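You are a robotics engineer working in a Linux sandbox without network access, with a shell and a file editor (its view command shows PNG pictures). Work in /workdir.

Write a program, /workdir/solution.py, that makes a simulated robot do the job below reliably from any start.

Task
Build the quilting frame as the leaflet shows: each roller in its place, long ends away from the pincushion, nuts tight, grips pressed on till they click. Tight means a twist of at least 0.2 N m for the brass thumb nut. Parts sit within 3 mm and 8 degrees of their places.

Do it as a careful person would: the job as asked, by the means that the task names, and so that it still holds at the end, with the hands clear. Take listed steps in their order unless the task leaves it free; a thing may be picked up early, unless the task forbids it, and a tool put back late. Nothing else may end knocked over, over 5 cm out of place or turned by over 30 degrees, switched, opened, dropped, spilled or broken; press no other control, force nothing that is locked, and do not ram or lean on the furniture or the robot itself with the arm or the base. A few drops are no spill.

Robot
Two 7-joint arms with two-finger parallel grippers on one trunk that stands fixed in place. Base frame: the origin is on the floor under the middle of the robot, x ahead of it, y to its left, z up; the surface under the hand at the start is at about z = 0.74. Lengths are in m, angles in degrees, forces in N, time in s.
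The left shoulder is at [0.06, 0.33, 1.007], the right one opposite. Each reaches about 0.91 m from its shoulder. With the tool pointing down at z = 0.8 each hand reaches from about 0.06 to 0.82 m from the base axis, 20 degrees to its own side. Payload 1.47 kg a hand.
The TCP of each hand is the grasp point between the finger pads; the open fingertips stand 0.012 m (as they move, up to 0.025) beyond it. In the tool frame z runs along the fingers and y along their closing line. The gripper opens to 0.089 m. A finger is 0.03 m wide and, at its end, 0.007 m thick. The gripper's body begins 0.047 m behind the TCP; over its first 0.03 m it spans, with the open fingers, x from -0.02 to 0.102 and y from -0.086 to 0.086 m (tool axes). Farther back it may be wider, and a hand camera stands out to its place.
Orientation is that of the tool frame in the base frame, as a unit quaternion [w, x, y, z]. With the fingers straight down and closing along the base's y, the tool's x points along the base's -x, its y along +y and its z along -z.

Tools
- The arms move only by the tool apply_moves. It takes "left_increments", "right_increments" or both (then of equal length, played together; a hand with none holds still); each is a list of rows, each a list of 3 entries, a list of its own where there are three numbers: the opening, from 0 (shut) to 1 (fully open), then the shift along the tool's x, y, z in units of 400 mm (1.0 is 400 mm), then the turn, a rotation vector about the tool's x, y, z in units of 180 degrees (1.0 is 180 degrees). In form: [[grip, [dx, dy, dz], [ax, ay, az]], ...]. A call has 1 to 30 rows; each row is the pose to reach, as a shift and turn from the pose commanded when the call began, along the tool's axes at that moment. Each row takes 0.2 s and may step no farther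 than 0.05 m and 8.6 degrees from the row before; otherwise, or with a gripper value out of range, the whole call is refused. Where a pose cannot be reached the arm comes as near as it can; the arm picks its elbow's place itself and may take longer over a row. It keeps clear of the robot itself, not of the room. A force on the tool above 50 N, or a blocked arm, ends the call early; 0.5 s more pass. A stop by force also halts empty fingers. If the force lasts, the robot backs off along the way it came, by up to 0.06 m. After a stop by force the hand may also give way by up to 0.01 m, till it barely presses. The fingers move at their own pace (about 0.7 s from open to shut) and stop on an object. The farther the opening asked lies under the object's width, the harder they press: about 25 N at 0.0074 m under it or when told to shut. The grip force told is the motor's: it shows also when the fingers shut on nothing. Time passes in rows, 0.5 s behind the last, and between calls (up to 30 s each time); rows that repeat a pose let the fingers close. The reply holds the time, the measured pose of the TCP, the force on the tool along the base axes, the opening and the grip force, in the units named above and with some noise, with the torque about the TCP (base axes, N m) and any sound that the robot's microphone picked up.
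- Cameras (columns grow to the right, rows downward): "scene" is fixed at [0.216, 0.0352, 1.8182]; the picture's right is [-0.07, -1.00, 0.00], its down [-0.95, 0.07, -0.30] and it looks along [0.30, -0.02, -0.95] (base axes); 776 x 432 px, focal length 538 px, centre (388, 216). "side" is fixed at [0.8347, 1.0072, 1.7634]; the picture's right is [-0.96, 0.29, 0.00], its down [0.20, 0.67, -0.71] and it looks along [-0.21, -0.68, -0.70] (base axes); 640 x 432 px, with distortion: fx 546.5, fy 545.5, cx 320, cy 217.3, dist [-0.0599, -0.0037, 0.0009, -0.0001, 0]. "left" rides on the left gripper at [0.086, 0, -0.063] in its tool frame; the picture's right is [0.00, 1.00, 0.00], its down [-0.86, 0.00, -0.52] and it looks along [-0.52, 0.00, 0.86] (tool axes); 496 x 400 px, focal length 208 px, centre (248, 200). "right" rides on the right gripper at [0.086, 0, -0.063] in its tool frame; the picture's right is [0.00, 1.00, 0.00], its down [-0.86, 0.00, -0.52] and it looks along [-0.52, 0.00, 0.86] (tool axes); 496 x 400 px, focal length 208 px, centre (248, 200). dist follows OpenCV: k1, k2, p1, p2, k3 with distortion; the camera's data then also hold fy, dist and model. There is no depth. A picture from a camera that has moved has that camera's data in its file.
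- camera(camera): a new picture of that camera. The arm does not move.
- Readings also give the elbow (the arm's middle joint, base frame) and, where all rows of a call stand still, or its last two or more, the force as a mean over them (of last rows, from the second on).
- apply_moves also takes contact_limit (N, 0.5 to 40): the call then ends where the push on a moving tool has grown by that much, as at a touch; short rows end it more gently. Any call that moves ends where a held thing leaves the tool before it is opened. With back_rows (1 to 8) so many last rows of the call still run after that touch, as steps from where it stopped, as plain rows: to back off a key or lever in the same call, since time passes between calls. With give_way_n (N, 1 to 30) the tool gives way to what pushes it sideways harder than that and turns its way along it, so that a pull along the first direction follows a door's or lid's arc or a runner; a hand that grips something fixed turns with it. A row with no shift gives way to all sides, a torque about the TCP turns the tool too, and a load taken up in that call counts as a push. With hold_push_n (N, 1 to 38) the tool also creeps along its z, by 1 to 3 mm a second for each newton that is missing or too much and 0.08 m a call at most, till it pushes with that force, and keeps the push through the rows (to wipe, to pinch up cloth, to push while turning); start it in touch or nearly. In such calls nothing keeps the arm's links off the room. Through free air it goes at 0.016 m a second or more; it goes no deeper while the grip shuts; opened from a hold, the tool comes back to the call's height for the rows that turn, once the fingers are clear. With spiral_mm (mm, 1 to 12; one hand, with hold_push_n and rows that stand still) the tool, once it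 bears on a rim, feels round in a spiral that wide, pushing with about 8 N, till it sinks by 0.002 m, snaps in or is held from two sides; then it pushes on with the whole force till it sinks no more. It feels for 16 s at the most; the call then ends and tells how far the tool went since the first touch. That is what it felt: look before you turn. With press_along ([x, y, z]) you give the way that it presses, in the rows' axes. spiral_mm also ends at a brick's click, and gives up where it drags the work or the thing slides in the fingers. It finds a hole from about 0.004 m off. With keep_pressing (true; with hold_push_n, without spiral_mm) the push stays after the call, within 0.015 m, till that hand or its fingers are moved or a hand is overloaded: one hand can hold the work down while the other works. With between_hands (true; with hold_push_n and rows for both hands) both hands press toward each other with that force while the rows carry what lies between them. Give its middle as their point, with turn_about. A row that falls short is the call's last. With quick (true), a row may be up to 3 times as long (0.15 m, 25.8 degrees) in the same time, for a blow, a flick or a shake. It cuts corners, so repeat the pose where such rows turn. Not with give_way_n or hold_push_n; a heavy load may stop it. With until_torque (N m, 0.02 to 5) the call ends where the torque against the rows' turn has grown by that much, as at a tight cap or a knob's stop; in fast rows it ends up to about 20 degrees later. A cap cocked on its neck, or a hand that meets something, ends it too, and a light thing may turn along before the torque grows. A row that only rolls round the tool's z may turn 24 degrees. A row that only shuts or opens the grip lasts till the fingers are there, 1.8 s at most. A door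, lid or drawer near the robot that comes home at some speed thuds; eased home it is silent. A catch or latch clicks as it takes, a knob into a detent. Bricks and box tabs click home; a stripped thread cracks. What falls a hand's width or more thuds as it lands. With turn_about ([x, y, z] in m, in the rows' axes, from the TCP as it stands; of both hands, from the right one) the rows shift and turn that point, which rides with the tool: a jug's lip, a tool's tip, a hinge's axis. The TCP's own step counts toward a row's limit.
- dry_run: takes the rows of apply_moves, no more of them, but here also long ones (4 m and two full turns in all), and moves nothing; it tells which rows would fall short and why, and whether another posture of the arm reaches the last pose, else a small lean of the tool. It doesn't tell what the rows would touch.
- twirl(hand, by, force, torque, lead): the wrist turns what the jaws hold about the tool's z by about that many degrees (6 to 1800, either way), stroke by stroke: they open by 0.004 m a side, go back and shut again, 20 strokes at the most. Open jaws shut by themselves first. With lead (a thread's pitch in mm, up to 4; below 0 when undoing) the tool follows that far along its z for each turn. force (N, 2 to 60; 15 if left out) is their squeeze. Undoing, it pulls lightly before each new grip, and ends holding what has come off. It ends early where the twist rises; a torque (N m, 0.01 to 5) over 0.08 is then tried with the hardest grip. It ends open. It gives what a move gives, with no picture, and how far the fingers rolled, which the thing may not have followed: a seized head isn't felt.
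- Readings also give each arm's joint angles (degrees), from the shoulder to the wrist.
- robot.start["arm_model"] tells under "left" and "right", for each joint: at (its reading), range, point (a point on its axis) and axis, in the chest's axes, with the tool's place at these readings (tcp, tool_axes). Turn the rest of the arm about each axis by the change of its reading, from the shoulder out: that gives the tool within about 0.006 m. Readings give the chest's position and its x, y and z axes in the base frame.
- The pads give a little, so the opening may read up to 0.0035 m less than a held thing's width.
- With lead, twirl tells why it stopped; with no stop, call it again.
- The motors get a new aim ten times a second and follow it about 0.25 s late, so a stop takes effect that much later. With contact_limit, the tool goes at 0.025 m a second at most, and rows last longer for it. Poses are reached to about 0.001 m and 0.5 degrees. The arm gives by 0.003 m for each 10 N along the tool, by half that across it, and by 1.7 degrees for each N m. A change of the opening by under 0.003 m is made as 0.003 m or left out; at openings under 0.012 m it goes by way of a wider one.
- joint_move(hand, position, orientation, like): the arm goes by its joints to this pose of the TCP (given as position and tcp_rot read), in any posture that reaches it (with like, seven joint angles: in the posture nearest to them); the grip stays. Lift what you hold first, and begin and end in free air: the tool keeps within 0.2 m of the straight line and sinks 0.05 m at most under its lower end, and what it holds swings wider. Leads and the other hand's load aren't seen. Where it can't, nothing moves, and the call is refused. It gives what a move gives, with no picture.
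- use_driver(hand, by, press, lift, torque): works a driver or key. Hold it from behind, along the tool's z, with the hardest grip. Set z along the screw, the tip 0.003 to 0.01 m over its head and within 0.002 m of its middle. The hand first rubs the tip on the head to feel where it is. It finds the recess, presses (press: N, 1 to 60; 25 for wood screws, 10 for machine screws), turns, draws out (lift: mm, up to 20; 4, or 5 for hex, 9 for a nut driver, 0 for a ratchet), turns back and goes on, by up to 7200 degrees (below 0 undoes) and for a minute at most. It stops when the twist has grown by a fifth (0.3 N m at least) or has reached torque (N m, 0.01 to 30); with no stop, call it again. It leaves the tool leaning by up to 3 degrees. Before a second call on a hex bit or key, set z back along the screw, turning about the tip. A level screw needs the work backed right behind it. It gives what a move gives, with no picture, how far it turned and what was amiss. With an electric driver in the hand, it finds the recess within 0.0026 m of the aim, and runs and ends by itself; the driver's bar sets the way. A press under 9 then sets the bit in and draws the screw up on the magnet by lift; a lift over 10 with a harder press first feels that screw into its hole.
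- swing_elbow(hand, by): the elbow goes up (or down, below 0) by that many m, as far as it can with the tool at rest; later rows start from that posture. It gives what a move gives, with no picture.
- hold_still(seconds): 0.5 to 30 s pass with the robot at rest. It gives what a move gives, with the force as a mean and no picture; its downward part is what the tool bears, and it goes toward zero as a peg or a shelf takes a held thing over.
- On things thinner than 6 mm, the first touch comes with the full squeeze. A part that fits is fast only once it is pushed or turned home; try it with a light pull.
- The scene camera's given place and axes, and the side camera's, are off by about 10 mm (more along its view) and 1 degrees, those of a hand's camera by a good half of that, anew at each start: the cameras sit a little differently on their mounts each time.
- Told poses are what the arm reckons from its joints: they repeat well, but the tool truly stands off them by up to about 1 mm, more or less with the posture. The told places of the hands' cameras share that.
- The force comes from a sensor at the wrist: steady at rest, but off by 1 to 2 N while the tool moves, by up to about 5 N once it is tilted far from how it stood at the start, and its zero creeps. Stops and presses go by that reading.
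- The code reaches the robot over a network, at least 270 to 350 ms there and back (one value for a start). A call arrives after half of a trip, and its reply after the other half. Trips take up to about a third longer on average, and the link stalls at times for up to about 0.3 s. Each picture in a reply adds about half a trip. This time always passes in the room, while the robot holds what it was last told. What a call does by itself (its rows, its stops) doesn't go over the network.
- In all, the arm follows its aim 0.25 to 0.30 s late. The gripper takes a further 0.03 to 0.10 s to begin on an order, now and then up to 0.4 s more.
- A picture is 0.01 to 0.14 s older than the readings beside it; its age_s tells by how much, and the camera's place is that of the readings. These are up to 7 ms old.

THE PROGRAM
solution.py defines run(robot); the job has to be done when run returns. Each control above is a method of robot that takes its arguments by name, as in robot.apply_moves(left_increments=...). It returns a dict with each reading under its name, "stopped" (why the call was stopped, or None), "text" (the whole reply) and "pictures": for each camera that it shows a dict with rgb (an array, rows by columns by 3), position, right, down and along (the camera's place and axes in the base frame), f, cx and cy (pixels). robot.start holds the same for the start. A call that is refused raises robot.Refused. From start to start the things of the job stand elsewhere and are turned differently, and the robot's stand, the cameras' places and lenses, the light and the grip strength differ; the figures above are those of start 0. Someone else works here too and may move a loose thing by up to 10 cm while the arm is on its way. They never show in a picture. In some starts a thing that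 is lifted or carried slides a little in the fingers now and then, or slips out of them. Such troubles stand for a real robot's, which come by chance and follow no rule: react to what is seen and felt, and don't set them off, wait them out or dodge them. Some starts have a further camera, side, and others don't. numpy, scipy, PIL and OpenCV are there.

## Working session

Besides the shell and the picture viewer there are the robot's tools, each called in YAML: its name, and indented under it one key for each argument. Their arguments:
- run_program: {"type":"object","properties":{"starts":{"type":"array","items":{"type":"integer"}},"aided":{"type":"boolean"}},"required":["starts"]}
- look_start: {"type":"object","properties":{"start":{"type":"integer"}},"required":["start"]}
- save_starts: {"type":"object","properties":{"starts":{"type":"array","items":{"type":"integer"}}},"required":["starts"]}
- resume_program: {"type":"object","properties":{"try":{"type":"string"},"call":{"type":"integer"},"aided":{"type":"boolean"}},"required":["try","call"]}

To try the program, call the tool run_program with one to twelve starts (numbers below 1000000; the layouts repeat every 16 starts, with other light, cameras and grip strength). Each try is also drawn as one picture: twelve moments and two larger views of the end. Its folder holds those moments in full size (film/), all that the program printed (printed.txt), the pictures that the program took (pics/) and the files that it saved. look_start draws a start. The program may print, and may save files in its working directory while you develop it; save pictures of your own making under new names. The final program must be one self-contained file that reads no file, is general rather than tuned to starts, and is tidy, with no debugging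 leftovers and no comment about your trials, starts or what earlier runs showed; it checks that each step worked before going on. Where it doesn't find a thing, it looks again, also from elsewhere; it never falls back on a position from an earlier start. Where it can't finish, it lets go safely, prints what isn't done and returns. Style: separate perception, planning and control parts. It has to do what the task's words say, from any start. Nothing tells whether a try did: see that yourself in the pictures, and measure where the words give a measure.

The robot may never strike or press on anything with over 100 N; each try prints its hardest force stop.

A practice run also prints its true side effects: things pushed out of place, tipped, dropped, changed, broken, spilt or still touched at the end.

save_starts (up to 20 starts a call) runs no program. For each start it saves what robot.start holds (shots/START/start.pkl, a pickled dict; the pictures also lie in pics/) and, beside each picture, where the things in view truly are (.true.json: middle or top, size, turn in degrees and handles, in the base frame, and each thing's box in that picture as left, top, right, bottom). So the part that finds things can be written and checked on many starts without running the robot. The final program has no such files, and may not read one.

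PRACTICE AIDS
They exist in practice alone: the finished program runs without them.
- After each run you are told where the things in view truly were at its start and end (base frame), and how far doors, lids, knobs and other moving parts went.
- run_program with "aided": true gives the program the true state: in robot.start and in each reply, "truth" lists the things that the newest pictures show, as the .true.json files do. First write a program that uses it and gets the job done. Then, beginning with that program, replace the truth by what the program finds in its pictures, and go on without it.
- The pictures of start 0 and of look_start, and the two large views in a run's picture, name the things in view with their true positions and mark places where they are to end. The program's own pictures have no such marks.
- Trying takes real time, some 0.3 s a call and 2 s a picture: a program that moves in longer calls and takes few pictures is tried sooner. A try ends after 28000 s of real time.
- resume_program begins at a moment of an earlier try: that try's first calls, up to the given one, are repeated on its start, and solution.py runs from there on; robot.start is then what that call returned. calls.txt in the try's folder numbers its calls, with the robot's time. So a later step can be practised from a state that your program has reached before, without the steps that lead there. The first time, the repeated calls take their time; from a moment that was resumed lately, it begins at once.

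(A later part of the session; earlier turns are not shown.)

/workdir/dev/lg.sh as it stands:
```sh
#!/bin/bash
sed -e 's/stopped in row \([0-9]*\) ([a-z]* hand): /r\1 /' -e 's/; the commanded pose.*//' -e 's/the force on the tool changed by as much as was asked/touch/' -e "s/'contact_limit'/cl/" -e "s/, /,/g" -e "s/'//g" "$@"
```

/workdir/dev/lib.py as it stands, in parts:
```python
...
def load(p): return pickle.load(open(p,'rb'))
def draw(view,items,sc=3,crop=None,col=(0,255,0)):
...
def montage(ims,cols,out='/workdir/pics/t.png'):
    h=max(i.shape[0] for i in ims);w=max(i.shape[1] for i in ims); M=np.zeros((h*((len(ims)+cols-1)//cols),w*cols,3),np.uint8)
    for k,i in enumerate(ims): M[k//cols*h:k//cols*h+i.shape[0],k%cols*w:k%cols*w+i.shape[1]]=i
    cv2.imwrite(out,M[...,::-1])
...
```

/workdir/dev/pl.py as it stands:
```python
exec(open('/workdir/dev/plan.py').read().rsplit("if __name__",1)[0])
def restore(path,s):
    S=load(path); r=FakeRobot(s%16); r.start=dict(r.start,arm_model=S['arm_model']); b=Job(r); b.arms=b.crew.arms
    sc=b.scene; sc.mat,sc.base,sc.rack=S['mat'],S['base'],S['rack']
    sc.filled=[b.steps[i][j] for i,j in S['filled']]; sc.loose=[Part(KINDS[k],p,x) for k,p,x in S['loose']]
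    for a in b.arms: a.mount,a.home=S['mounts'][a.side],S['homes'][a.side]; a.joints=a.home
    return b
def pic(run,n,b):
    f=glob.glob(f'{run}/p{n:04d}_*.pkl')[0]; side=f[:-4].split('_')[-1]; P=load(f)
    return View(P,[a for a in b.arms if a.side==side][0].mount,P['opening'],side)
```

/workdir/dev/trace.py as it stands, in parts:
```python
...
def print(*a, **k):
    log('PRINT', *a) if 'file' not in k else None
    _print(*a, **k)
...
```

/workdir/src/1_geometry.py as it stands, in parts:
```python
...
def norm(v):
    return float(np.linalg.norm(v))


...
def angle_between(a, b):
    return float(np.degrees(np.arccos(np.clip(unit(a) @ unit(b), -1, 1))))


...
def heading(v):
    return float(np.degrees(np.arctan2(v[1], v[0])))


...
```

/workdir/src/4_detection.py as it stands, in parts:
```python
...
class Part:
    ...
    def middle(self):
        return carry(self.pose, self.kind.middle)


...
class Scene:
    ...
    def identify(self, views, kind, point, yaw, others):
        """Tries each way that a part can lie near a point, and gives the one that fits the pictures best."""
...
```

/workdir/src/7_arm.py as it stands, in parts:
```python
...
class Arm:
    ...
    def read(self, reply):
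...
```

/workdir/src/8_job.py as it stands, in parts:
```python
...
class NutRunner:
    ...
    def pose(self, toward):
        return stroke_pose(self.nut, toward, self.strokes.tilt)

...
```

```bash
cd /workdir; for s in 17 21 24 27; do echo == $s; grep -v '^  #' runs/018_start$s/log.txt | grep "CHOOSE\|PRINT\|TOOK" | cut -c1-130 | awk '/PRINT/{if(p!="")print p; print; p=""; next} {p=$0}' | uniq -c | cut -c5-150 | head -40; done
```

```text
== 17
  1 CHOOSE white roller [512.3, 317.0, 767.0] tilt0 s0.91 seat[30.0, 0.0] left h1 t0 c5.9 up0.0 > h-90 t-0 c2.2 up0.0 
  1 PRINT Setback: a white roller is not where it was.
  1 CHOOSE white roller [530.0, 318.1, 767.0] tilt0 s0.58 seat[30.0, 0.0] left h0 t-0 c4.5 up0.0 > h90 t0 c2.3 up0.0 
  1 PRINT Setback: a white roller is not where it was.
  1 CHOOSE nut [315.6, 225.4, 747.3] tilt0 s0.81 seat[-80.0, 78.2] left h-15 t0 c2.0 up0.0 > h-60 t0 c0.2 up0.0 
  1 PRINT Setback: the hand met something over a nut.
  1 CHOOSE nut [313.8, -4.5, 747.1] tilt0 s0.80 seat[140.0, -78.2] left h-15 t-0 c1.0 up0.0 > h-75 t-0 c0.2 up0.0 
  1 PRINT Setback: the hand met something over a nut.
  1 CHOOSE nut [314.8, 226.1, 747.5] tilt0 s0.81 seat[-80.0, 78.2] left h15 t-0 c2.0 up0.0 > h-75 t-0 c0.2 up0.0 
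  1 PRINT Setback: the hand met something over a nut.
  1 CHOOSE nut [312.6, -5.3, 747.5] tilt0 s0.80 seat[140.0, -78.2] left h15 t0 c1.1 up0.0 > h-75 t-0 c0.2 up0.0 
  1 PRINT Setback: the hand met something over a nut.
  1 CHOOSE nut [314.6, 225.9, 747.4] tilt0 s0.81 seat[-80.0, 78.2] left h-150 t10 c2.0 up0.0 > h-0 t10 c0.2 up0.0 
  1 PRINT Setback: the hand met something over a nut.
  1 CHOOSE nut [312.5, -5.0, 747.4] tilt0 s0.80 seat[140.0, -78.2] left h-165 t0 c1.2 up0.0 > h-75 t0 c0.2 up0.0 
  1 PRINT Setback: the hand met something over a nut.
  1 CHOOSE nut [313.8, 225.1, 747.7] tilt0 s0.81 seat[-80.0, 78.2] left h-30 t-14 c1.5 up0.0 > h-90 t-14 c0.8 up0.0 
  1 PRINT Setback: the hand met something over a nut.
  1 CHOOSE grip [363.1, -12.2, 756.6] tilt0 s0.79 seat[155.0, -46.0] right h45 t-24 c1.3 up0.0 > h90 t66 c5.1 up0.0 
  1 PRINT Setback: a grip is not where it was.
  1 CHOOSE grip [363.2, -12.4, 756.1] tilt0 s0.71 seat[155.0, -46.0] right h45 t-24 c1.3 up0.0 > h90 t66 c5.2 up0.0 
  1 PRINT Setback: a grip is not where it was.
  1 CHOOSE grip [363.1, -12.4, 756.1] tilt0 s0.70 seat[155.0, -46.0] right h45 t-24 c1.3 up0.0 > h90 t66 c5.2 up0.0 
  1 PRINT Setback: a grip is not where it was.
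  1 CHOOSE grip [363.2, -12.4, 756.1] tilt0 s0.71 seat[155.0, -46.0] right h45 t-24 c1.3 up0.0 > h90 t66 c5.1 up0.0 
  1 PRINT Setback: a grip is not where it was.
  1 CHOOSE grip [363.3, -12.3, 756.1] tilt0 s0.70 seat[155.0, -46.0] right h45 t-24 c1.3 up0.0 > h90 t66 c5.2 up0.0 
  1 PRINT Setback: a grip is not where it was.
  1 CHOOSE grip [363.5, -12.4, 756.1] tilt0 s0.70 seat[155.0, -46.0] right h45 t-24 c1.3 up0.0 > h90 t66 c5.2 up0.0 
  1 PRINT Setback: a grip is not where it was.
  1 CHOOSE grip [363.5, -12.4, 756.0] tilt0 s0.71 seat[155.0, -46.0] right h45 t-24 c1.3 up0.0 > h90 t66 c5.1 up0.0 
  1 PRINT Setback: a grip is not where it was.
  1 CHOOSE grip [363.2, -12.1, 756.1] tilt0 s0.71 seat[155.0, -46.0] right h45 t-24 c1.3 up0.0 > h90 t66 c5.2 up0.0 
  1 PRINT Setback: a grip is not where it was.
  1 CHOOSE grip [363.3, -12.5, 756.0] tilt0 s0.71 seat[155.0, -46.0] right h45 t-24 c1.3 up0.0 > h90 t66 c5.2 up0.0 
  1 PRINT Setback: a grip is not where it was.
  1 CHOOSE grip [363.3, -12.4, 756.0] tilt0 s0.70 seat[155.0, -46.0] right h45 t-24 c1.3 up0.0 > h90 t66 c5.1 up0.0 
  1 PRINT Setback: a grip is not where it was.
  1 CHOOSE grip [363.3, -12.2, 756.1] tilt0 s0.70 seat[155.0, -46.0] right h45 t-24 c1.3 up0.0 > h90 t66 c5.2 up0.0 
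  1 PRINT Setback: a grip is not where it was.
== 21
  1 CHOOSE nut [317.4, 276.0, 752.7] tilt90 s0.76 seat[-80.0, 78.2] right h0 t70 c11.1 up0.0 > h-165 t-20 c2.1 up5.0 
  1 PRINT Setback: the right arm refused a move: it found no way there; nothing moved.
  1  TOOK nut [316.9, 276.8, 752.6] tilt90 s0.76 place h-0 t71 c7.6 up6.3 
 15 PRINT Setback: the left arm refused a move: it found no way there; nothing moved.
  1 PRINT The job cannot be finished.
  1 PRINT Not done: a nut is not on, a grip is not on, a grip is not on, a grip is not on, a pincushion is not on, a nut is not tight,
== 24
  1  TOOK leg [312.2, 246.8, 749.8] tilt90 s0.65 place h-15 t66 c5.6 up0.0 
  1 PRINT Setback: the right arm refused a move: it found no way there; nothing moved.
  1 CHOOSE nut [318.3, 159.5, 747.6] tilt0 s0.79 seat[-80.0, 78.2] left h-0 t0 c1.5 up0.0 > h-75 t0 c0.2 up0.0 
  1 PRINT Setback: the hand met something over a nut.
  1  TOOK grip [336.7, -51.5, 756.9] tilt0 s0.82 place h91 t66 c4.8 up0.0 
  1 PRINT Setback: the right arm fell short.
  1  TOOK grip [316.4, -123.9, 750.9] tilt0 s0.73 place h92 t66 c4.8 up0.0 
  1 PRINT Setback: the grip slipped out of the right hand.
  1 PRINT Setback: the grip is not on its seat.
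  1  TOOK grip [438.0, -403.9, 750.7] tilt0 s0.84 place h92 t66 c5.1 up0.0 
  1 PRINT Setback: the right arm fell short.
  1 CHOOSE grip [350.8, -98.5, 761.5] tilt104 s0.78 RELAY left h-59 t-0 c0.7 up0.0 > h-90 t-14 c0.8 up0.0 
  1 PRINT Setback: a grip lies otherwise than it seemed.
  1 CHOOSE grip [346.4, -98.9, 762.1] tilt90 s0.78 RELAY left h28 t70 c9.9 up0.0 > h-90 t-20 c1.2 up2.0 
  1 PRINT Setback: the left arm refused a move: it found no way there; nothing moved.
  1 CHOOSE grip [346.4, -98.9, 762.1] tilt90 s0.78 RELAY left h28 t70 c15.9 up0.0 > h-90 t-20 c1.2 up2.0 
  1 PRINT Setback: the left arm refused a move: it found no way there; nothing moved.
  1 CHOOSE grip [346.4, -98.9, 762.1] tilt90 s0.78 RELAY left h28 t70 c21.9 up0.0 > h-90 t-20 c1.2 up2.0 
  1 PRINT Setback: the left arm refused a move: it found no way there; nothing moved.
  1 CHOOSE grip [346.4, -98.9, 762.1] tilt90 s0.78 RELAY left h28 t70 c27.9 up0.0 > h-90 t-20 c1.2 up2.0 
  1 PRINT Setback: the left arm refused a move: it found no way there; nothing moved.
  1 CHOOSE grip [346.4, -98.9, 762.1] tilt90 s0.78 RELAY left h28 t70 c33.9 up0.0 > h-90 t-20 c1.2 up2.0 
  1 PRINT Setback: the left arm refused a move: it found no way there; nothing moved.
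  1 CHOOSE grip [346.4, -98.9, 762.1] tilt90 s0.78 RELAY left h28 t70 c39.9 up0.0 > h-90 t-20 c1.2 up2.0 
  1 PRINT Setback: the left arm refused a move: it found no way there; nothing moved.
  1 CHOOSE grip [346.4, -98.9, 762.1] tilt90 s0.78 RELAY left h28 t70 c45.9 up0.0 > h-90 t-20 c1.2 up2.0 
  1 PRINT Setback: the left arm refused a move: it found no way there; nothing moved.
  1 CHOOSE grip [346.4, -98.9, 762.1] tilt90 s0.78 RELAY left h28 t70 c51.9 up0.0 > h-90 t-20 c1.2 up2.0 
  1 PRINT Setback: the left arm refused a move: it found no way there; nothing moved.
  1 CHOOSE grip [346.4, -98.9, 762.1] tilt90 s0.78 RELAY left h28 t70 c57.9 up0.0 > h-90 t-20 c1.2 up2.0 
  1 PRINT Setback: the left arm refused a move: it found no way there; nothing moved.
  1  TOOK grip [367.6, 6.9, 761.7] tilt90 s0.00 place h91 t70 c6.8 up0.0 
  1 PRINT Setback: the right arm refused a move: it found no way there; nothing moved.
  1 PRINT Setback: the right arm fell short.
  1  TOOK pincushion [481.4, -301.4, 770.1] tilt0 s0.79 place h-89 t20 c1.0 up0.0 
  3 PRINT Setback: the pincushion does not go on.
  1 PRINT Setback: the pincushion cannot be put on as it is held.
  1  TOOK pincushion [383.3, 413.4, 770.4] tilt0 s0.00 place h91 t0 c0.6 up0.0 
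  3 PRINT Setback: the pincushion does not go on.
  1 PRINT Setback: the pincushion cannot be put on as it is held.
== 27
  1  TOOK grip [362.5, -63.0, 756.6] tilt0 s0.83 place h89 t66 c4.9 up0.0 
  1 PRINT Setback: the right arm fell short.
  1  TOOK grip [362.5, -127.8, 756.7] tilt0 s0.88 place h89 t66 c5.0 up0.0 
  1 PRINT Setback: the right arm fell short.
  1 CHOOSE grip [327.4, -226.7, 755.7] tilt0 s0.80 seat[155.0, 46.0] right h30 t-24 c1.5 up0.0 > h89 t66 c4.9 up0.0 
  1 PRINT Setback: the grip slipped out of the right hand.
  1 CHOOSE grip [297.3, -269.3, 755.7] tilt90 s0.56 RELAY right h138 t70 c10.8 up0.0 > h75 t-20 c1.1 up1.9 cpu1.6
  1 PRINT Setback: a grip is not where it was.
  1 CHOOSE grip [297.3, -268.6, 755.7] tilt90 s0.73 RELAY right h134 t70 c10.6 up0.0 > h75 t-20 c1.1 up1.8 cpu1.6
  1 PRINT Setback: a grip is not where it was.
  1 CHOOSE grip [297.1, -268.7, 755.7] tilt90 s0.72 RELAY right h134 t70 c10.6 up0.0 > h75 t-20 c1.1 up1.8 cpu1.7
  1 PRINT Setback: a grip is not where it was.
  1 CHOOSE grip [297.4, -268.6, 755.7] tilt90 s0.72 RELAY right h134 t70 c10.6 up0.0 > h75 t-20 c1.1 up1.8 cpu1.7
  1 PRINT Setback: a grip is not where it was.
  1 CHOOSE grip [297.4, -268.6, 755.7] tilt90 s0.72 RELAY right h134 t70 c10.6 up0.0 > h75 t-20 c1.1 up1.8 cpu1.7
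  1 PRINT Setback: a grip is not where it was.
  1 CHOOSE grip [297.4, -268.7, 755.7] tilt90 s0.74 RELAY right h134 t70 c10.6 up0.0 > h75 t-20 c1.1 up1.8 cpu1.7
  1 PRINT Setback: a grip is not where it was.
  1 CHOOSE grip [297.1, -268.7, 755.7] tilt90 s0.68 RELAY right h134 t70 c10.6 up0.0 > h75 t-20 c1.1 up1.8 cpu1.7
  1 PRINT Setback: a grip is not where it was.
  1 CHOOSE grip [297.5, -268.8, 755.7] tilt90 s0.73 RELAY right h134 t70 c10.6 up0.0 > h75 t-20 c1.1 up1.8 cpu1.7
  1 PRINT Setback: a grip is not where it was.
  1 CHOOSE grip [297.3, -268.7, 755.7] tilt90 s0.72 RELAY right h134 t70 c10.6 up0.0 > h75 t-20 c1.1 up1.9 cpu1.7
  1 PRINT Setback: a grip is not where it was.
  1 CHOOSE grip [297.2, -268.5, 755.7] tilt90 s0.72 RELAY right h133 t70 c10.6 up0.0 > h75 t-20 c1.1 up1.8 cpu1.6
  1 PRINT Setback: a grip is not where it was.
  1 CHOOSE grip [297.1, -268.6, 755.7] tilt90 s0.73 RELAY right h134 t70 c10.6 up0.0 > h75 t-20 c1.1 up1.8 cpu1.6
  1 PRINT Setback: a grip is not where it was.
  1 CHOOSE grip [297.4, -268.6, 755.7] tilt90 s0.72 RELAY right h134 t70 c10.6 up0.0 > h75 t-20 c1.1 up1.8 cpu1.7
  1 PRINT Setback: a grip is not where it was.
  1 PRINT The job cannot be finished.
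  1 PRINT Not done: a grip is not on, a pincushion is not on, a nut is not tight, a nut is not tight, a nut is not tight.
```

```bash
cd /workdir; cat dev/lib.py; cat dev/plan.py; dev/lg.sh runs/018_start17/log.txt | grep -A9 -m1 "CHOOSE grip \[363.1" | cut -c1-200;  dev/lg.sh runs/018_start17/log.txt | grep -B1 -m1 "CHOOSE grip \[363.1"; dev/lg.sh runs/018_start27/log.txt | grep -B2 -A9 -m1 "CHOOSE grip \[297.3,-268.6" | cut -c1-200
```

```text
import glob,pickle,sys,time
exec(''.join(open(f).read() for f in sorted(glob.glob('/workdir/src/[1-9]*.py'))))
np.set_printoptions(precision=3,suppress=True,linewidth=170)
def load(p): return pickle.load(open(p,'rb'))
def draw(view,items,sc=3,crop=None,col=(0,255,0)):
    im=cv2.resize(view.rgb.astype(np.uint8),None,fx=sc,fy=sc,interpolation=cv2.INTER_CUBIC); allp=[]
    for sh,pose in items:
        p,t=visible_edges(view,sh,pose); uv=(view.project(p)+0.5)*sc-0.5; allp.append(uv)
        for u in uv: cv2.circle(im,tuple(np.round(u*8).astype(int)),5,col,-1,cv2.LINE_AA,3)
    if crop:
        c=(view.project(carry(items[0][1],items[0][0].middle()))*sc).astype(int); im=cv2.copyMakeBorder(im,crop,crop,crop,crop,0); c=np.clip(c,0,[496*sc,400*sc])
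        im=im[c[1]:c[1]+2*crop,c[0]:c[0]+2*crop]
    return im
def montage(ims,cols,out='/workdir/pics/t.png'):
    h=max(i.shape[0] for i in ims);w=max(i.shape[1] for i in ims); M=np.zeros((h*((len(ims)+cols-1)//cols),w*cols,3),np.uint8)
    for k,i in enumerate(ims): M[k//cols*h:k//cols*h+i.shape[0],k%cols*w:k%cols*w+i.shape[1]]=i
    cv2.imwrite(out,M[...,::-1])
def mount_vec(m): return np.r_[(m[:3,3]-TOLD_MOUNT[:3,3])*1000,turn_vector(TOLD_MOUNT[:3,:3].T@m[:3,:3])]
exec(open('/workdir/dev/det.py').read().split("if __name__")[0])
class FakeRobot:
    Refused=Exception
    def __init__(s,st): s.start=load(f'/workdir/shots/{st}/start.pkl')
def scene_for(s):
    M=load('dev/mounts.pkl'); run=f'runs/005_start{s}'
    V={n:View(load(f'{run}/{n}.pkl'),M[run,'left' if 'left' in n else 'right'],0.0888,n[:4]) for n in ('left0','right0','leftc0','leftc1','leftc2','rightc0','rightc1','left1','right1')}
    sc=Scene(); sc.find_mat([V['left0'],V['right0']]); sc.find_base([V['left0'],V['right0']]); sc.find_parts(list(V.values())); return sc
def d(v): return f"h{heading(np.cross(v.tool[:3,1],-Z)):.0f} t{tilt_of(v.tool):.0f} c{v.cost:.1f}"
def dry(sc,s):
    B=Crew(FakeRobot(s),sc); B.steps=leaflet_steps(); out=[]
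    for arm in B.arms[::-1]: arm.home=plan_home(Room(sc),arm); arm.joints=arm.home
    for seats in B.steps:
        n=0
        while (op:=[x for x in seats if x not in sc.filled]) and n<9:
            t0=time.time(); n+=1
            tr=plan_next(sc,B.arms,op)
            if tr is None: out.append(f'FAIL {op[0].kind.name}'); sc.filled.append(op[0]); continue
            part,goal=tr.part,tr.goal
            arm=tr.arm; r1=Room(sc).route(arm,tr.pick.joints); arm.joints=tr.pick.joints; sc.loose.remove(part); arm.held=Part(part.kind,tr.pick.hold); r2=Room(sc).route(arm,tr.place.joints); arm.held=None; arm.joints=tr.place.joints
            r3=Room(sc).route(arm,arm.home); 
            extra=''
            if part.kind is GRIPS and goal.seat:
                arm.engaged=True; bs=plan_backstop(Room(sc),arm.other,sc.base@make_pose((ROLLER_X,goal.seat.pose[1,3],AXLE_Z))); arm.engaged=False; extra=f' bs{bs.cost:.1f}' if bs else ' NO BACKSTOP'
            arm.joints=arm.home
            routes=''.join(str(len(r)) if r else 'X' for r in (r1,r2,r3))
            out.append(f"{part.kind.name[:5]}{'' if goal.seat else ' RELAY'} {arm.side[0]} {d(tr.pick)} > {d(tr.place)}{'' if routes=='111' else ' R'+routes}{extra} {time.time()-t0:.0f}s")
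            sc.filled.append(goal.seat) if goal.seat else sc.loose.append(Part(part.kind,goal.pose))
        if seats[0].kind is NUTS:
            for seat in seats:
                st=plan_strokes(Room(sc,seat),B.arms,carry(sc.base,seat.pose[:3,3])); out.append(f'strokes {st.arm.side[0]} t{st.tilt} {st.first}..{st.last}' if st else 'NO STROKES')
    print(s,sc.base[:2,3].round(3),' | '.join(out),flush=True)
if __name__=='__main__':
    for s in map(int,sys.argv[1:]): dry(scene_for(s),s)
CHOOSE grip [363.1,-12.2,756.6] tilt0 s0.79 seat[155.0,-46.0] right h45 t-24 c1.3 up0.0 > h90 t66 c5.1 up0.0 
  #680 t=1439.3 apply l 2  p=[478.1,-51.9,918.6] o=34.8 g=0.0 F=[1.1,0.4,0.4] T=[-0.05,0.16,-0.01]  
  #681 t=1440.9 apply l 2  p=[478.0,-51.8,918.2] o=88.8 g=0.1 F=[1.3,0.3,0.3] T=[-0.03,0.18,-0.01]  
  #682 t=1444.9 joint l   p=[329.4,420.6,1079.9] o=88.8 g=0.0 F=[1.1,0.4,0.5] T=[-0.05,0.16,-0.02]  
  #683 t=1448.0 joint r   p=[363.2,-12.7,928.1] o=88.8 g=0.1 F=[-0.6,0.8,-0.2] T=[-0.13,-0.09,0.08]  
  #684 camera right
  #685 t=1450.8 apply r 6  p=[362.5,-11.5,849.2] o=88.8 g=0.0 F=[-1.0,0.5,0.2] T=[-0.07,-0.15,0.08]  
  #686 camera right
PRINT Setback: a grip is not where it was.
  #687 t=1454.0 apply r 4  p=[361.9,-10.4,916.2] o=88.8 g=0.1 F=[-1.1,0.7,0.0] T=[-0.11,-0.16,0.09]  
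STATE 679
CHOOSE grip [363.1,-12.2,756.6] tilt0 s0.79 seat[155.0,-46.0] right h45 t-24 c1.3 up0.0 > h90 t66 c5.1 up0.0 
  #711 camera left
STATE 711
CHOOSE grip [297.3,-268.6,755.7] tilt90 s0.73 RELAY right h134 t70 c10.6 up0.0 > h75 t-20 c1.1 up1.8 cpu1.6
  #712 t=1487.0 apply l 2  p=[256.5,-269.5,914.5] o=88.8 g=0.1 F=[-0.3,0.9,1.3] T=[-0.09,0.05,-0.05]  
  #713 t=1490.3 joint l   p=[329.4,420.0,1079.4] o=88.8 g=0.0 F=[-0.1,1.3,1.0] T=[-0.16,0.01,0.0]  
  #714 t=1494.3 joint r   p=[309.0,-280.4,923.9] o=88.8 g=0.0 F=[0.5,0.7,0.3] T=[-0.05,0.01,0.14]  
  #715 camera right
  #716 t=1497.1 apply r 7  p=[308.0,-280.0,813.9] o=88.8 g=0.1 F=[0.5,0.7,0.3] T=[-0.03,0.01,0.14]  
  #717 camera right
PRINT Setback: a grip is not where it was.
  #718 t=1499.7 apply r 5  p=[307.5,-280.1,914.8] o=88.8 g=0.2 F=[0.5,0.8,0.6] T=[-0.06,0.0,0.15]  
 LOOK [297.3,-268.6,746.0]
```

```bash
cd /workdir; cat src/3_perception.py; sed -n 1,257p src/1_geometry.py | grep -n "^def \|^class \|^    def "
```

```text
# ======================================================================================
# Perception
# ======================================================================================

class View:
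    """A picture of a hand camera, with the true place of that camera on its hand."""

    def __init__(self, picture, mount, opening, side=None):
        axes = np.c_[picture["right"], picture["down"], picture["along"]]
        told = make_pose(picture["position"], Rotation.from_matrix(axes).as_matrix())
        self.tool = told @ inverse(TOLD_MOUNT)
        self.focal = picture["f"]
        self.centre = np.array([picture["cx"], picture["cy"]]) - 0.5
        self.rgb = np.asarray(picture["rgb"], np.float32)
        self.smooth = cv2.GaussianBlur(self.rgb, (0, 0), 0.6)
        self.opening, self.side = opening, side
        self.pose = self.tool @ mount
        self.eye = self.pose[:3, 3]
        self.fingers = self.silhouette(finger_solids(opening) + [HOUSING], self.tool)

    def in_camera(self, points):
        return (points - self.eye) @ self.pose[:3, :3]

    def project(self, points):
        p = self.in_camera(points)
        return self.centre + self.focal * p[..., :2] / np.maximum(p[..., 2:], 0.005)

    def rays(self, pixels):
        p = (np.asarray(pixels, float) - self.centre) / self.focal
        return np.concatenate([p, np.ones_like(p[..., :1])], -1) @ self.pose[:3, :3].T

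    def on_level(self, pixels, z):
        """Where the rays of pixels meet the level plane at a height."""
        rays = self.rays(pixels)
        return self.eye + rays * (z - self.eye[2]) / np.minimum(rays[..., 2:], -0.05)

    def on_mat_level(self):
        """For every pixel the point that it shows if that lies as high as the mat."""
        return self.on_level(np.moveaxis(np.mgrid[:self.rgb.shape[0], :self.rgb.shape[1]][::-1], 0, -1), MAT)

    def inside(self, pixels, border=2):
        return np.all((pixels > border) & (pixels < np.array(self.rgb.shape[1::-1]) - 1 - border), -1)

    def silhouette(self, solids, pose):
        mask = np.zeros(self.rgb.shape[:2], np.uint8)
        for solid in solids:
            pixels = np.clip(self.project(carry(pose, solid.corners)), -3000, 3000)
            cv2.fillConvexPoly(mask, cv2.convexHull(np.round(pixels * 8).astype(np.int32)), 1, shift=3)
        return mask.astype(bool)

    def clear_of_hand(self, points, skin=-0.0008):
        """Whether each point lies in the picture and is not hidden by the fingers."""
        to_tool = inverse(self.tool)
        eye, local = carry(to_tool, self.eye), carry(to_tool, points)
        clear = self.inside(self.project(points), 3) & (self.in_camera(points)[:, 2] > 0.02)
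        for solid in finger_solids(self.opening) + [HOUSING]:
            clear &= ~solid.hides(eye, local, skin)
        return clear

    def normals(self, points, tangents):
        """The pixels of edge points and the directions across the edges there."""
        pixels = self.project(points)
        along = unit(self.project(points + 1e-4 * tangents) - pixels)
        return pixels, np.stack([-along[..., 1], along[..., 0]], -1)

    def find_edges(self, pixels, normals, reach):
        """For each pixel the offset along its normal to the best edge, and that edge's contrast."""
        steps = np.arange(-reach - 1.5, reach + 1.6, 0.5)
        profile = 0
        for aside in (-0.8, 0, 0.8):
            at = (pixels + aside * normals[:, ::-1] * (1, -1))[:, None] + normals[:, None] * steps[:, None]
            at = at.astype(np.float32)
            profile = profile + cv2.remap(self.smooth, at[..., 0], at[..., 1], cv2.INTER_CUBIC, borderMode=cv2.BORDER_REPLICATE) / 3
        contrast = np.linalg.norm(profile[:, 4:] - profile[:, :-4], axis=2) / np.sqrt(3)
        before, here, after, steps = contrast[:, :-2], contrast[:, 1:-1], contrast[:, 2:], steps[3:-3]
        merit = ((here >= before) & (here > after)) * np.sqrt(here) * np.exp(-0.5 * (steps / reach) ** 2)
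        rows, best = np.arange(len(pixels)), merit.argmax(1)
        a, b, c = before[rows, best], here[rows, best], after[rows, best]
        offsets = steps[best] + 0.25 * np.clip((c - a) / np.maximum(2 * b - a - c, 1e-6), -1, 1)
        return offsets, np.where(merit[rows, best] > 0, b, 0)


MIN_CONTRAST = 5.0


def edge_rows(view, points, pixels, normals, about):
    """How each edge point moves across its edge in the picture when its body shifts and turns."""
    depth = view.in_camera(points)[:, 2:]
    slope = (view.focal * normals @ view.pose[:3, :2].T - ((pixels - view.centre) * normals).sum(1, keepdims=True) * view.pose[:3, 2]) / depth
    return np.c_[slope, np.cross(points - about, slope)]


def robust_step(rows, offsets, weights, information, pull, scale):
    """The shift and turn that best explain the edges' offsets, with a prior and outliers set aside."""
    step = np.zeros(6)
    for softness in (3 * scale, 1.5 * scale, scale, scale):
        w = weights / (1 + ((offsets - rows @ step) / softness) ** 2) ** 2
        normal = (rows.T * w) @ rows + information
        step = np.linalg.solve(normal, (rows.T * w) @ offsets + information @ pull)
    return step


def apply_step(pose, step, about):
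    return shifted(turned(pose, cv2.Rodrigues(step[3:])[0], about), step[:3])


def visible_edges(view, shape, pose, others=()):
    points, tangents = shape.outline(carry(inverse(pose), view.eye))
    points, tangents = carry(pose, points), tangents @ pose[:3, :3].T
    seen = view.clear_of_hand(points)
    for other, other_pose in others:
        to_other = inverse(other_pose)
        seen &= ~other.hides(carry(to_other, view.eye), carry(to_other, points), -0.0005)
    return points[seen], tangents[seen]


@dataclass
class Fit:
    pose: np.ndarray
    support: float  # the share of the visible outline that lies on edges in the pictures
    count: int  # how many outline points were visible


def fit_shape(views, shape, pose, spread, reaches=(6, 3, 2, 1.5), axes=np.eye(3), others=(), prior=None):
    """Moves a shape till its outline lies on the pictures' edges.

    spread tells how far off the prior pose may be, along the given axes (m) and about them (degrees).
    others are (shape, pose) pairs that may hide it.
    """
    prior = pose if prior is None else prior
    middle = shape.middle()
    frame = np.kron(np.eye(2), axes)
    information = frame @ np.diag(np.r_[spread[:3], np.radians(spread[3:])] ** -2.0) @ frame.T
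    support, count = 0.0, 0
    for reach in reaches:
        about, found = carry(pose, middle), []
        for view in views:
            points, tangents = visible_edges(view, shape, pose, others)
            if len(points):
                pixels, normals = view.normals(points, tangents)
                found.append((edge_rows(view, points, pixels, normals, about), *view.find_edges(pixels, normals, reach)))
        if not found:
            return Fit(pose, 0.0, 0)
        rows, offsets, contrast = (np.concatenate(column) for column in zip(*found))
        pull = np.r_[carry(prior, middle) - about, np.radians(turn_vector(prior[:3, :3] @ pose[:3, :3].T))]
        weights = (contrast > MIN_CONTRAST) * np.minimum(contrast / 20, 1)
        step = robust_step(rows, offsets, weights, information, pull, max(0.7, reach / 2.5))
        pose = apply_step(pose, step, about)
        on_edge = (np.abs(offsets - rows @ step) < 0.9) * np.clip(contrast / MIN_CONTRAST - 0.8, 0, 1)
        support, count = float(on_edge.mean()), len(rows)
    return Fit(pose, support, count)


def calibrate_mount(pictures):
    """Finds how a camera sits on its hand from the outline of the open fingers in a few pictures."""
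    brightest = np.max([np.asarray(p["rgb"]) for p in pictures], axis=0)
    mean = np.mean([np.asarray(p["rgb"], np.float32) for p in pictures], axis=0)
    view = View(dict(pictures[0], rgb=mean), TOLD_MOUNT, FULL_OPENING)
    view.pose, view.eye = TOLD_MOUNT, TOLD_MOUNT[:3, 3]
    lines = [(np.multiply(a, (1e-3, s * 1e-3, 1e-3)), np.multiply(b, (1e-3, s * 1e-3, 1e-3)))[::s] for a, b in FINGER_LINES for s in (1, -1)]
    spread = [np.linspace(a, b, max(3, int(norm(b - a) / 0.0008))) for a, b in lines]
    points = np.concatenate(spread)
    tangents = np.concatenate([np.tile(unit(p[-1] - p[0]), (len(p), 1)) for p in spread])

    dark = cv2.GaussianBlur((brightest.max(2) < 75).astype(np.float32), (0, 0), 1.5)
    shifts = np.array(list(itertools.product(np.arange(-0.020, 0.0201, 0.002), repeat=3)))
    pixels, normals = view.normals(points[::4] + shifts[:, None], tangents[::4])
    sides = [cv2.remap(dark, *np.float32(pixels + 3 * s * normals).transpose(2, 0, 1), cv2.INTER_LINEAR) for s in (1, -1)]
    hand = make_pose(shifts[(sides[0] - sides[1]).mean(1).argmax()])

    information = np.diag(np.r_[[0.01] * 3, np.radians([1.0] * 3)] ** -2.0)
    for reach in (6, 5, 4, 3, 2, 2):
        moved = carry(hand, points)
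        pixels, normals = view.normals(moved, tangents @ hand[:3, :3].T)
        offsets, contrast = view.find_edges(pixels, normals, reach)
        rows = edge_rows(view, moved, pixels, normals, view.eye)
        pull = np.r_[view.eye - carry(hand, view.eye), -np.radians(turn_vector(hand[:3, :3]))]
        weights = 10 * view.inside(pixels) * np.clip(contrast / 20 - 0.5, 0, 1)
        step = robust_step(rows, offsets, weights, information, pull, reach / 4)
        hand = apply_step(hand, step, view.eye)
    return inverse(hand) @ TOLD_MOUNT
27:def unit(v):
32:def norm(v):
36:def turn(axis, degrees):
41:def turn_vector(rotation):
45:def angle_between(a, b):
49:def shortest_turn(a, b):
57:def heading(v):
61:def wrap(degrees):
65:def make_pose(position=(0, 0, 0), rotation=np.eye(3)):
71:def inverse(pose):
75:def carry(pose, points):
80:def shifted(pose, shift):
84:def turned(pose, rotation, about):
88:def between(a, b, share):
94:def gap(a, b):
99:def nearest_on_way(poses, point):
108:class Solid:
111:    def __init__(self, low, high, axis=None):
117:    def hides(self, eye, points, skin=0.0004):
130:    def corners(self):
137:    def skin(self, spacing):
147:def circle_directions(axis, count):
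152:class Shape:
155:    def __init__(self, spacing=0.002):
160:    def _add(self, *columns):
163:    def _along(self, a, b, spacing=None):
167:    def line(self, a, b, face, other_face):
171:    def circle(self, centre, radius, face, hole=False):
177:    def rod(self, centre, axis, start, end, radius, rims=(True, True), spacing=None):
188:    def ball(self, centre, radius, half_height):
196:    def prism(self, profile, half_width):
207:    def block(self, half_length, half_width, height):
212:    def include(self, other, pose):
223:    def outline(self, eye):
246:    def hides(self, eye, points, skin=0.0004):
252:    def corners(self):
255:    def middle(self):
```

```bash
cd /workdir; cat > /tmp/a.py <<'E'
exec(open('/workdir/dev/pl.py').read())
ims=[]
for s,st,ns in ((17,679,(684,686)),(27,711,(715,717))):
    b=restore(f'runs/018_start{s}/s{st:04d}.pkl',s); sc=b.scene
    vs=[pic(f'runs/018_start{s}',n,b) for n in ns]
    for v in vs: ims.append(draw(v,[(p.kind.shape,p.pose) for p in sc.loose],sc=2))
    pt=np.array([.363,-.012,.756]) if s==17 else np.array([.297,-.268,.755])
    part=min(sc.loose,key=lambda p:norm(p.middle()-pt)); oth=[p for p in sc.loose if p is not part]
    for vv in (vs[::-1],vs[:1],vs[1:]):
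        r=sc.identify(vv,part.kind,part.middle(),heading(part.pose[:3,0]),oth); print(s,r and (r.middle(),r.score,angle_between(r.pose[:3,2],Z)))
    print(sc.mat[:3,3])
montage(ims,2)
E
python /tmp/a.py
```

```text
17 (array([ 0.363, -0.012,  0.757]), np.float64(0.5146173914495733), 0.040257002620109554)
17 (array([ 0.363, -0.012,  0.756]), np.float64(0.43863376166081575), 0.01194972576548257)
17 (array([ 0.362, -0.012,  0.756]), np.float64(0.5895141169187783), 0.02155820861905526)
[0.498 0.077 0.742]
27 (array([ 0.301, -0.266,  0.756]), np.float64(0.5072595099269949), 90.03353091775817)
27 (array([ 0.302, -0.267,  0.756]), np.float64(0.544230405049686), 90.01573253624998)
27 (array([ 0.3  , -0.266,  0.756]), np.float64(0.5488817960939895), 90.00472578288998)
[0.496 0.027 0.742]
```

View /workdir/pics/t.png

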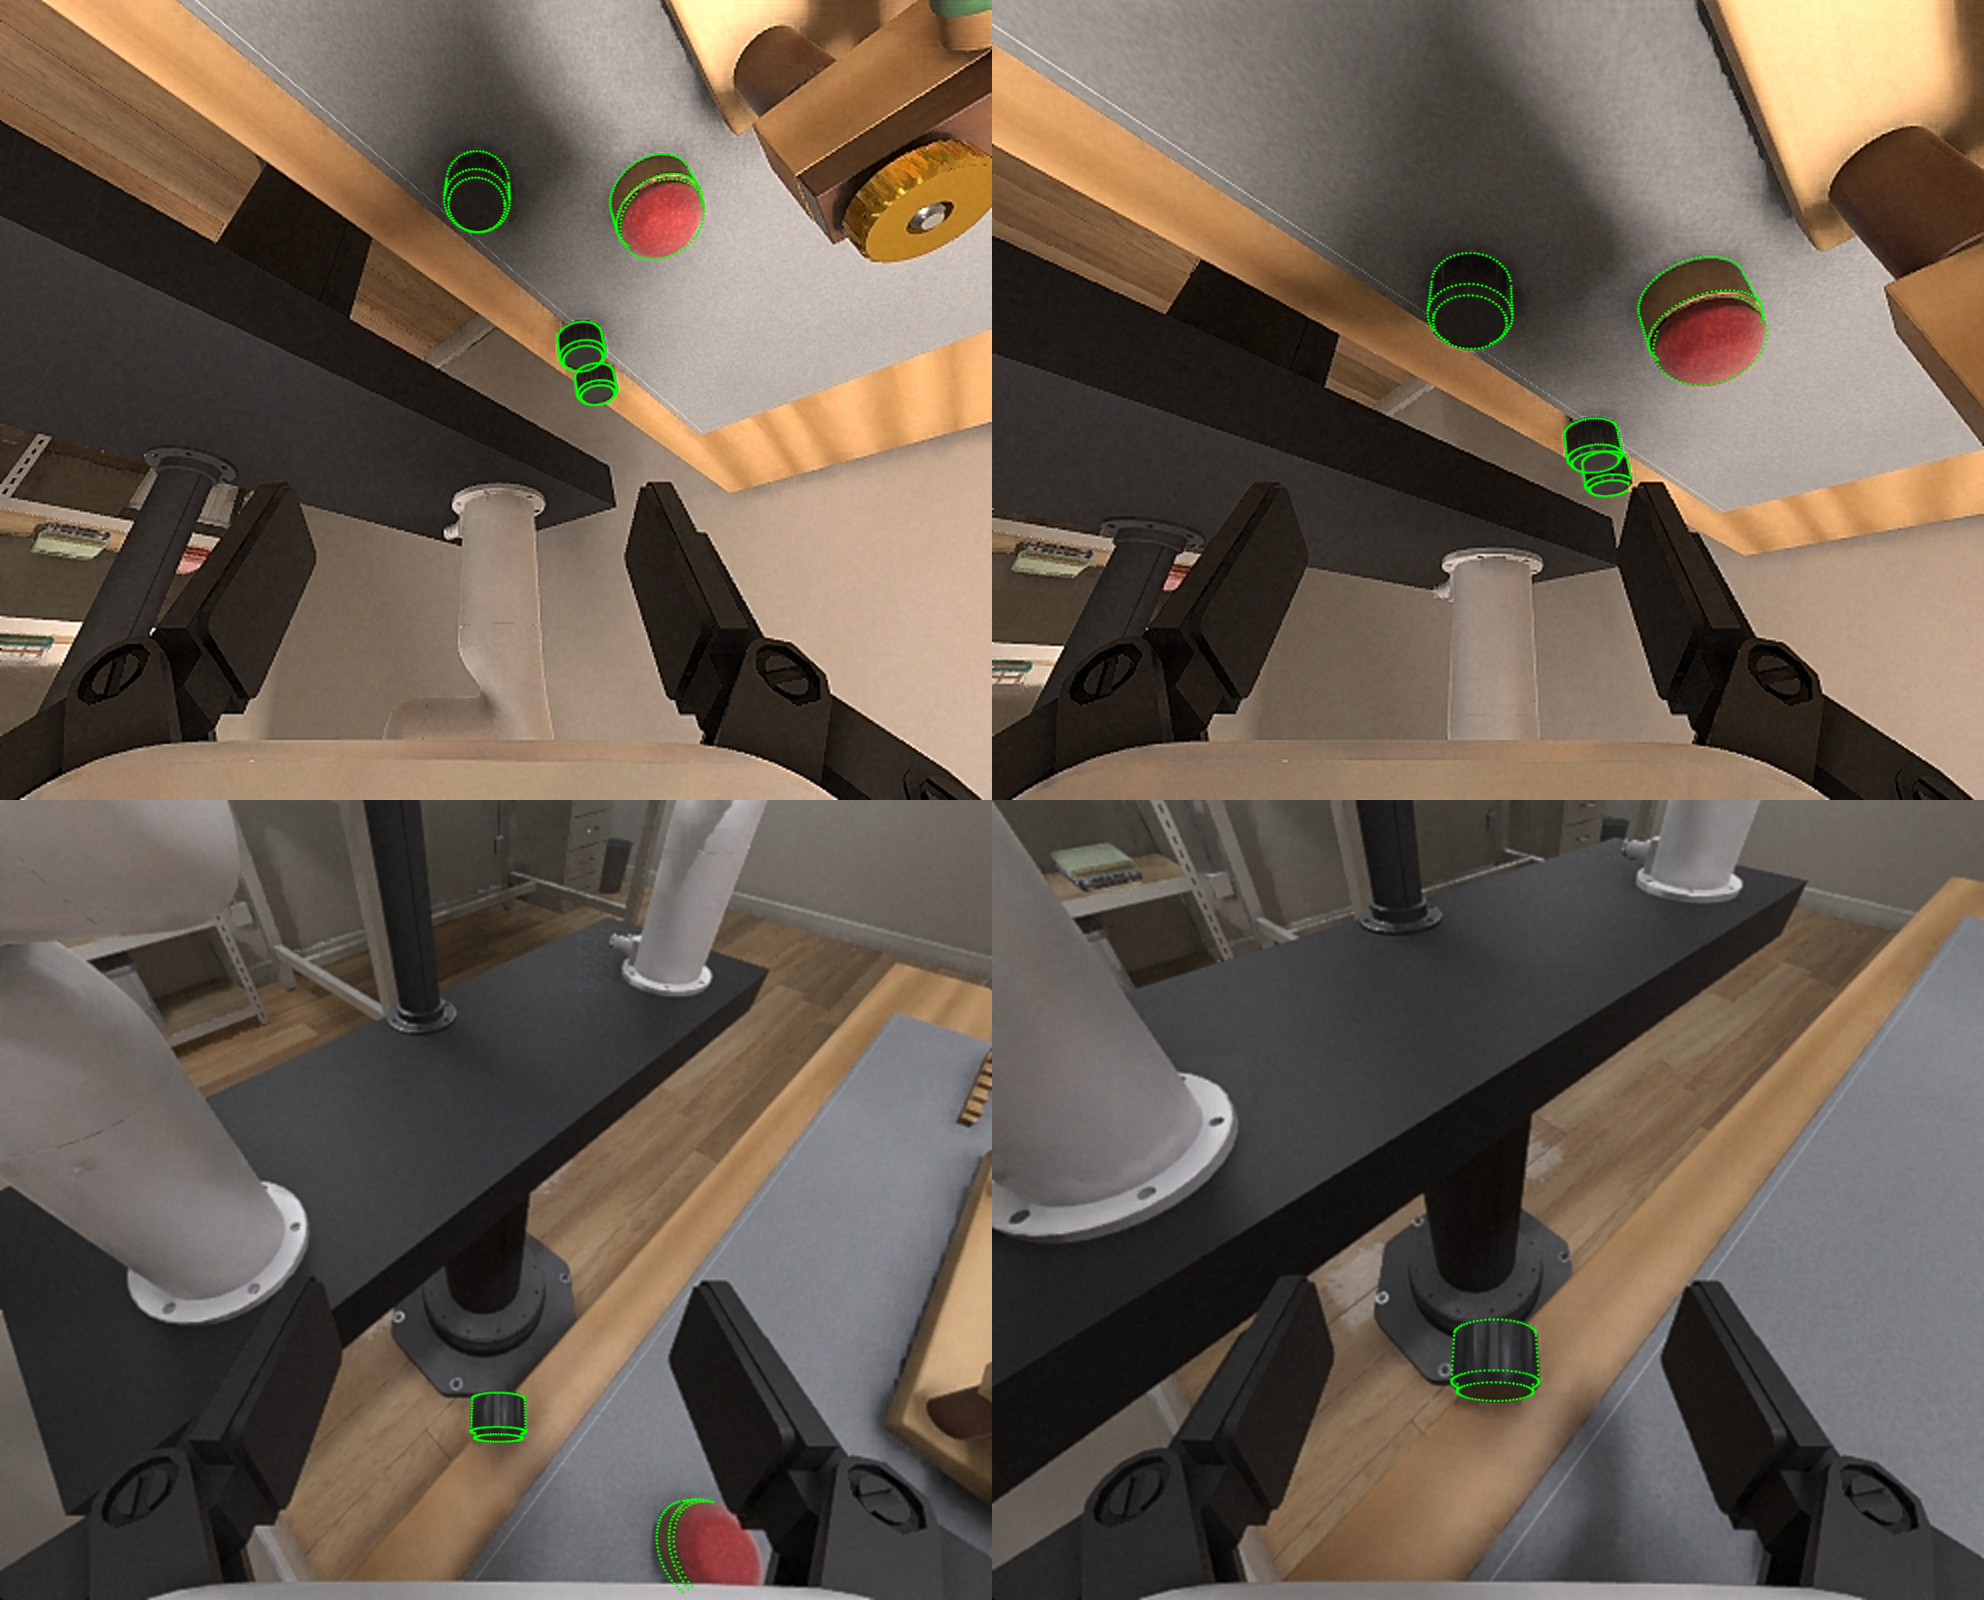

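```bash
cd /workdir; sed -n 728,741p runs/018_start16/calls.txt | cut -c1-260; for s in 21 24; do grep -n REFUSED runs/018_start$s/log.txt | head -20 | cut -c1-60 | tr '\n' ' '; echo; done; python - <<'E'
import pickle,glob
P=pickle.load(open('/workdir/runs/018_start17/p0008_left.pkl','rb'))
for t in P['truth']: print({k:v for k,v in t.items() if k!='box'})
E
```

```text
728 1535.9 s apply_moves
729 1536.2 s camera
730 1538.7 s apply_moves
731 1545.2 s joint_move
732 1545.5 s camera
733 1548.0 s apply_moves
734 1548.3 s camera
735 1551.0 s apply_moves
736 1553.8 s apply_moves
737 1555.2 s apply_moves
738 1558.2 s apply_moves
739 1569.0 s joint_move
444:  #332 joint_move REFUSED it found no way there; nothing 458:  #342 joint_move REFUSED it found no way there; nothing 461:  #343 joint_move REFUSED it found no way there; nothing 463:  #344 joint_move REFUSED it found no way there; nothing 465:  #345 joint_move REFUSED it found no way there; nothing 467:  #346 joint_move REFUSED it found no way there; nothing 469:  #347 joint_move REFUSED it found no way there; nothing 471:  #348 joint_move REFUSED it found no way there; nothing 473:  #349 joint_move REFUSED it found no way there; nothing 475:  #350 joint_move REFUSED it found no way there; nothing 477:  #351 joint_move REFUSED it found no way there; nothing 479:  #352 joint_move REFUSED it found no way there; nothing 481:  #353 joint_move REFUSED it found no way there; nothing 483:  #354 joint_move REFUSED it found no way there; nothing 485:  #355 joint_move REFUSED it found no way there; nothing 487:  #356 joint_move REFUSED it found no way there; nothing 490:  #357 joint_move REFUSED it found no way there; nothing 491:  #358 joint_move REFUSED it found no way there; nothing 
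36:  #27 joint_move REFUSED it found no way there; nothing m 913:  #717 joint_move REFUSED it found no way there; nothing 917:  #718 joint_move REFUSED it found no way there; nothing 921:  #719 joint_move REFUSED it found no way there; nothing 925:  #720 joint_move REFUSED it found no way there; nothing 929:  #721 joint_move REFUSED it found no way there; nothing 933:  #722 joint_move REFUSED it found no way there; nothing 937:  #723 joint_move REFUSED it found no way there; nothing 941:  #724 joint_move REFUSED it found no way there; nothing 945:  #725 joint_move REFUSED it found no way there; nothing 979:  #751 joint_move REFUSED it found no way there; nothing 
{'name': 'quilting frame base', 'centre': [0.557, 0.088, 0.807], 'size': [0.32, 0.19, 0.122], 'yaw': -90.0, 'tilt': 0, 'foot_top_z': [0.746, 0.868]}
{'name': 'round leg', 'centre': [0.316, 0.132, 0.76], 'size': [0.022, 0.021, 0.04], 'yaw': -156.0, 'tilt': 0, 'foot_top_z': [0.74, 0.78]}
{'name': 'round leg', 'centre': [0.428, 0.182, 0.766], 'size': [0.022, 0.021, 0.04], 'yaw': 125.0, 'tilt': 0, 'foot_top_z': [0.746, 0.786]}
{'name': 'round leg', 'centre': [0.37, 0.053, 0.766], 'size': [0.022, 0.021, 0.04], 'yaw': -86.0, 'tilt': 0, 'foot_top_z': [0.746, 0.786]}
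{'name': 'round leg', 'centre': [0.417, 0.053, 0.766], 'size': [0.022, 0.021, 0.04], 'yaw': -90.0, 'tilt': 0, 'foot_top_z': [0.746, 0.786]}
{'name': 'notched cheek', 'centre': [0.547, -0.147, 0.763], 'size': [0.02, 0.185, 0.034], 'yaw': -90.0, 'tilt': 0, 'foot_top_z': [0.746, 0.78]}
{'name': 'top bar', 'centre': [0.547, -0.253, 0.752], 'size': [0.02, 0.185, 0.012], 'yaw': -90.0, 'tilt': 0, 'foot_top_z': [0.746, 0.758]}
{'name': 'notched cheek', 'centre': [0.547, -0.2, 0.763], 'size': [0.02, 0.185, 0.034], 'yaw': -90.0, 'tilt': 0, 'foot_top_z': [0.746, 0.78]}
{'name': 'top bar', 'centre': [0.558, -0.357, 0.75], 'size': [0.02, 0.185, 0.012], 'yaw': -104.0, 'tilt': 7, 'foot_top_z': [0.74, 0.76]}
{'name': 'cloth roller', 'centre': [0.517, 0.379, 0.767], 'size': [0.026, 0.026, 0.26], 'yaw': 90.0, 'tilt': 90, 'foot_top_z': [0.753, 0.781]}
{'name': 'cloth roller', 'centre': [0.517, 0.319, 0.767], 'size': [0.026, 0.026, 0.26], 'yaw': 90.0, 'tilt': 90, 'foot_top_z': [0.753, 0.781]}
{'name': 'cloth roller', 'centre': [0.517, 0.439, 0.767], 'size': [0.026, 0.026, 0.26], 'yaw': 90.0, 'tilt': 90, 'foot_top_z': [0.753, 0.781]}
{'name': 'pincushion', 'centre': [0.42, -0.079, 0.765], 'size': [0.04, 0.04, 0.038], 'yaw': -85.0, 'tilt': 0, 'foot_top_z': [0.746, 0.784]}
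{'name': 'brass thumb nut', 'centre': [0.314, 0.227, 0.747], 'size': [0.026, 0.026, 0.015], 'yaw': -130.0, 'tilt': 0, 'foot_top_z': [0.74, 0.755]}
{'name': 'brass thumb nut', 'centre': [0.395, 0.234, 0.753], 'size': [0.026, 0.026, 0.015], 'yaw': -145.0, 'tilt': 0, 'foot_top_z': [0.746, 0.761]}
{'name': 'brass thumb nut', 'centre': [0.324, 0.054, 0.748], 'size': [0.026, 0.026, 0.015], 'yaw': -69.0, 'tilt': 4, 'foot_top_z': [0.739, 0.757]}
```

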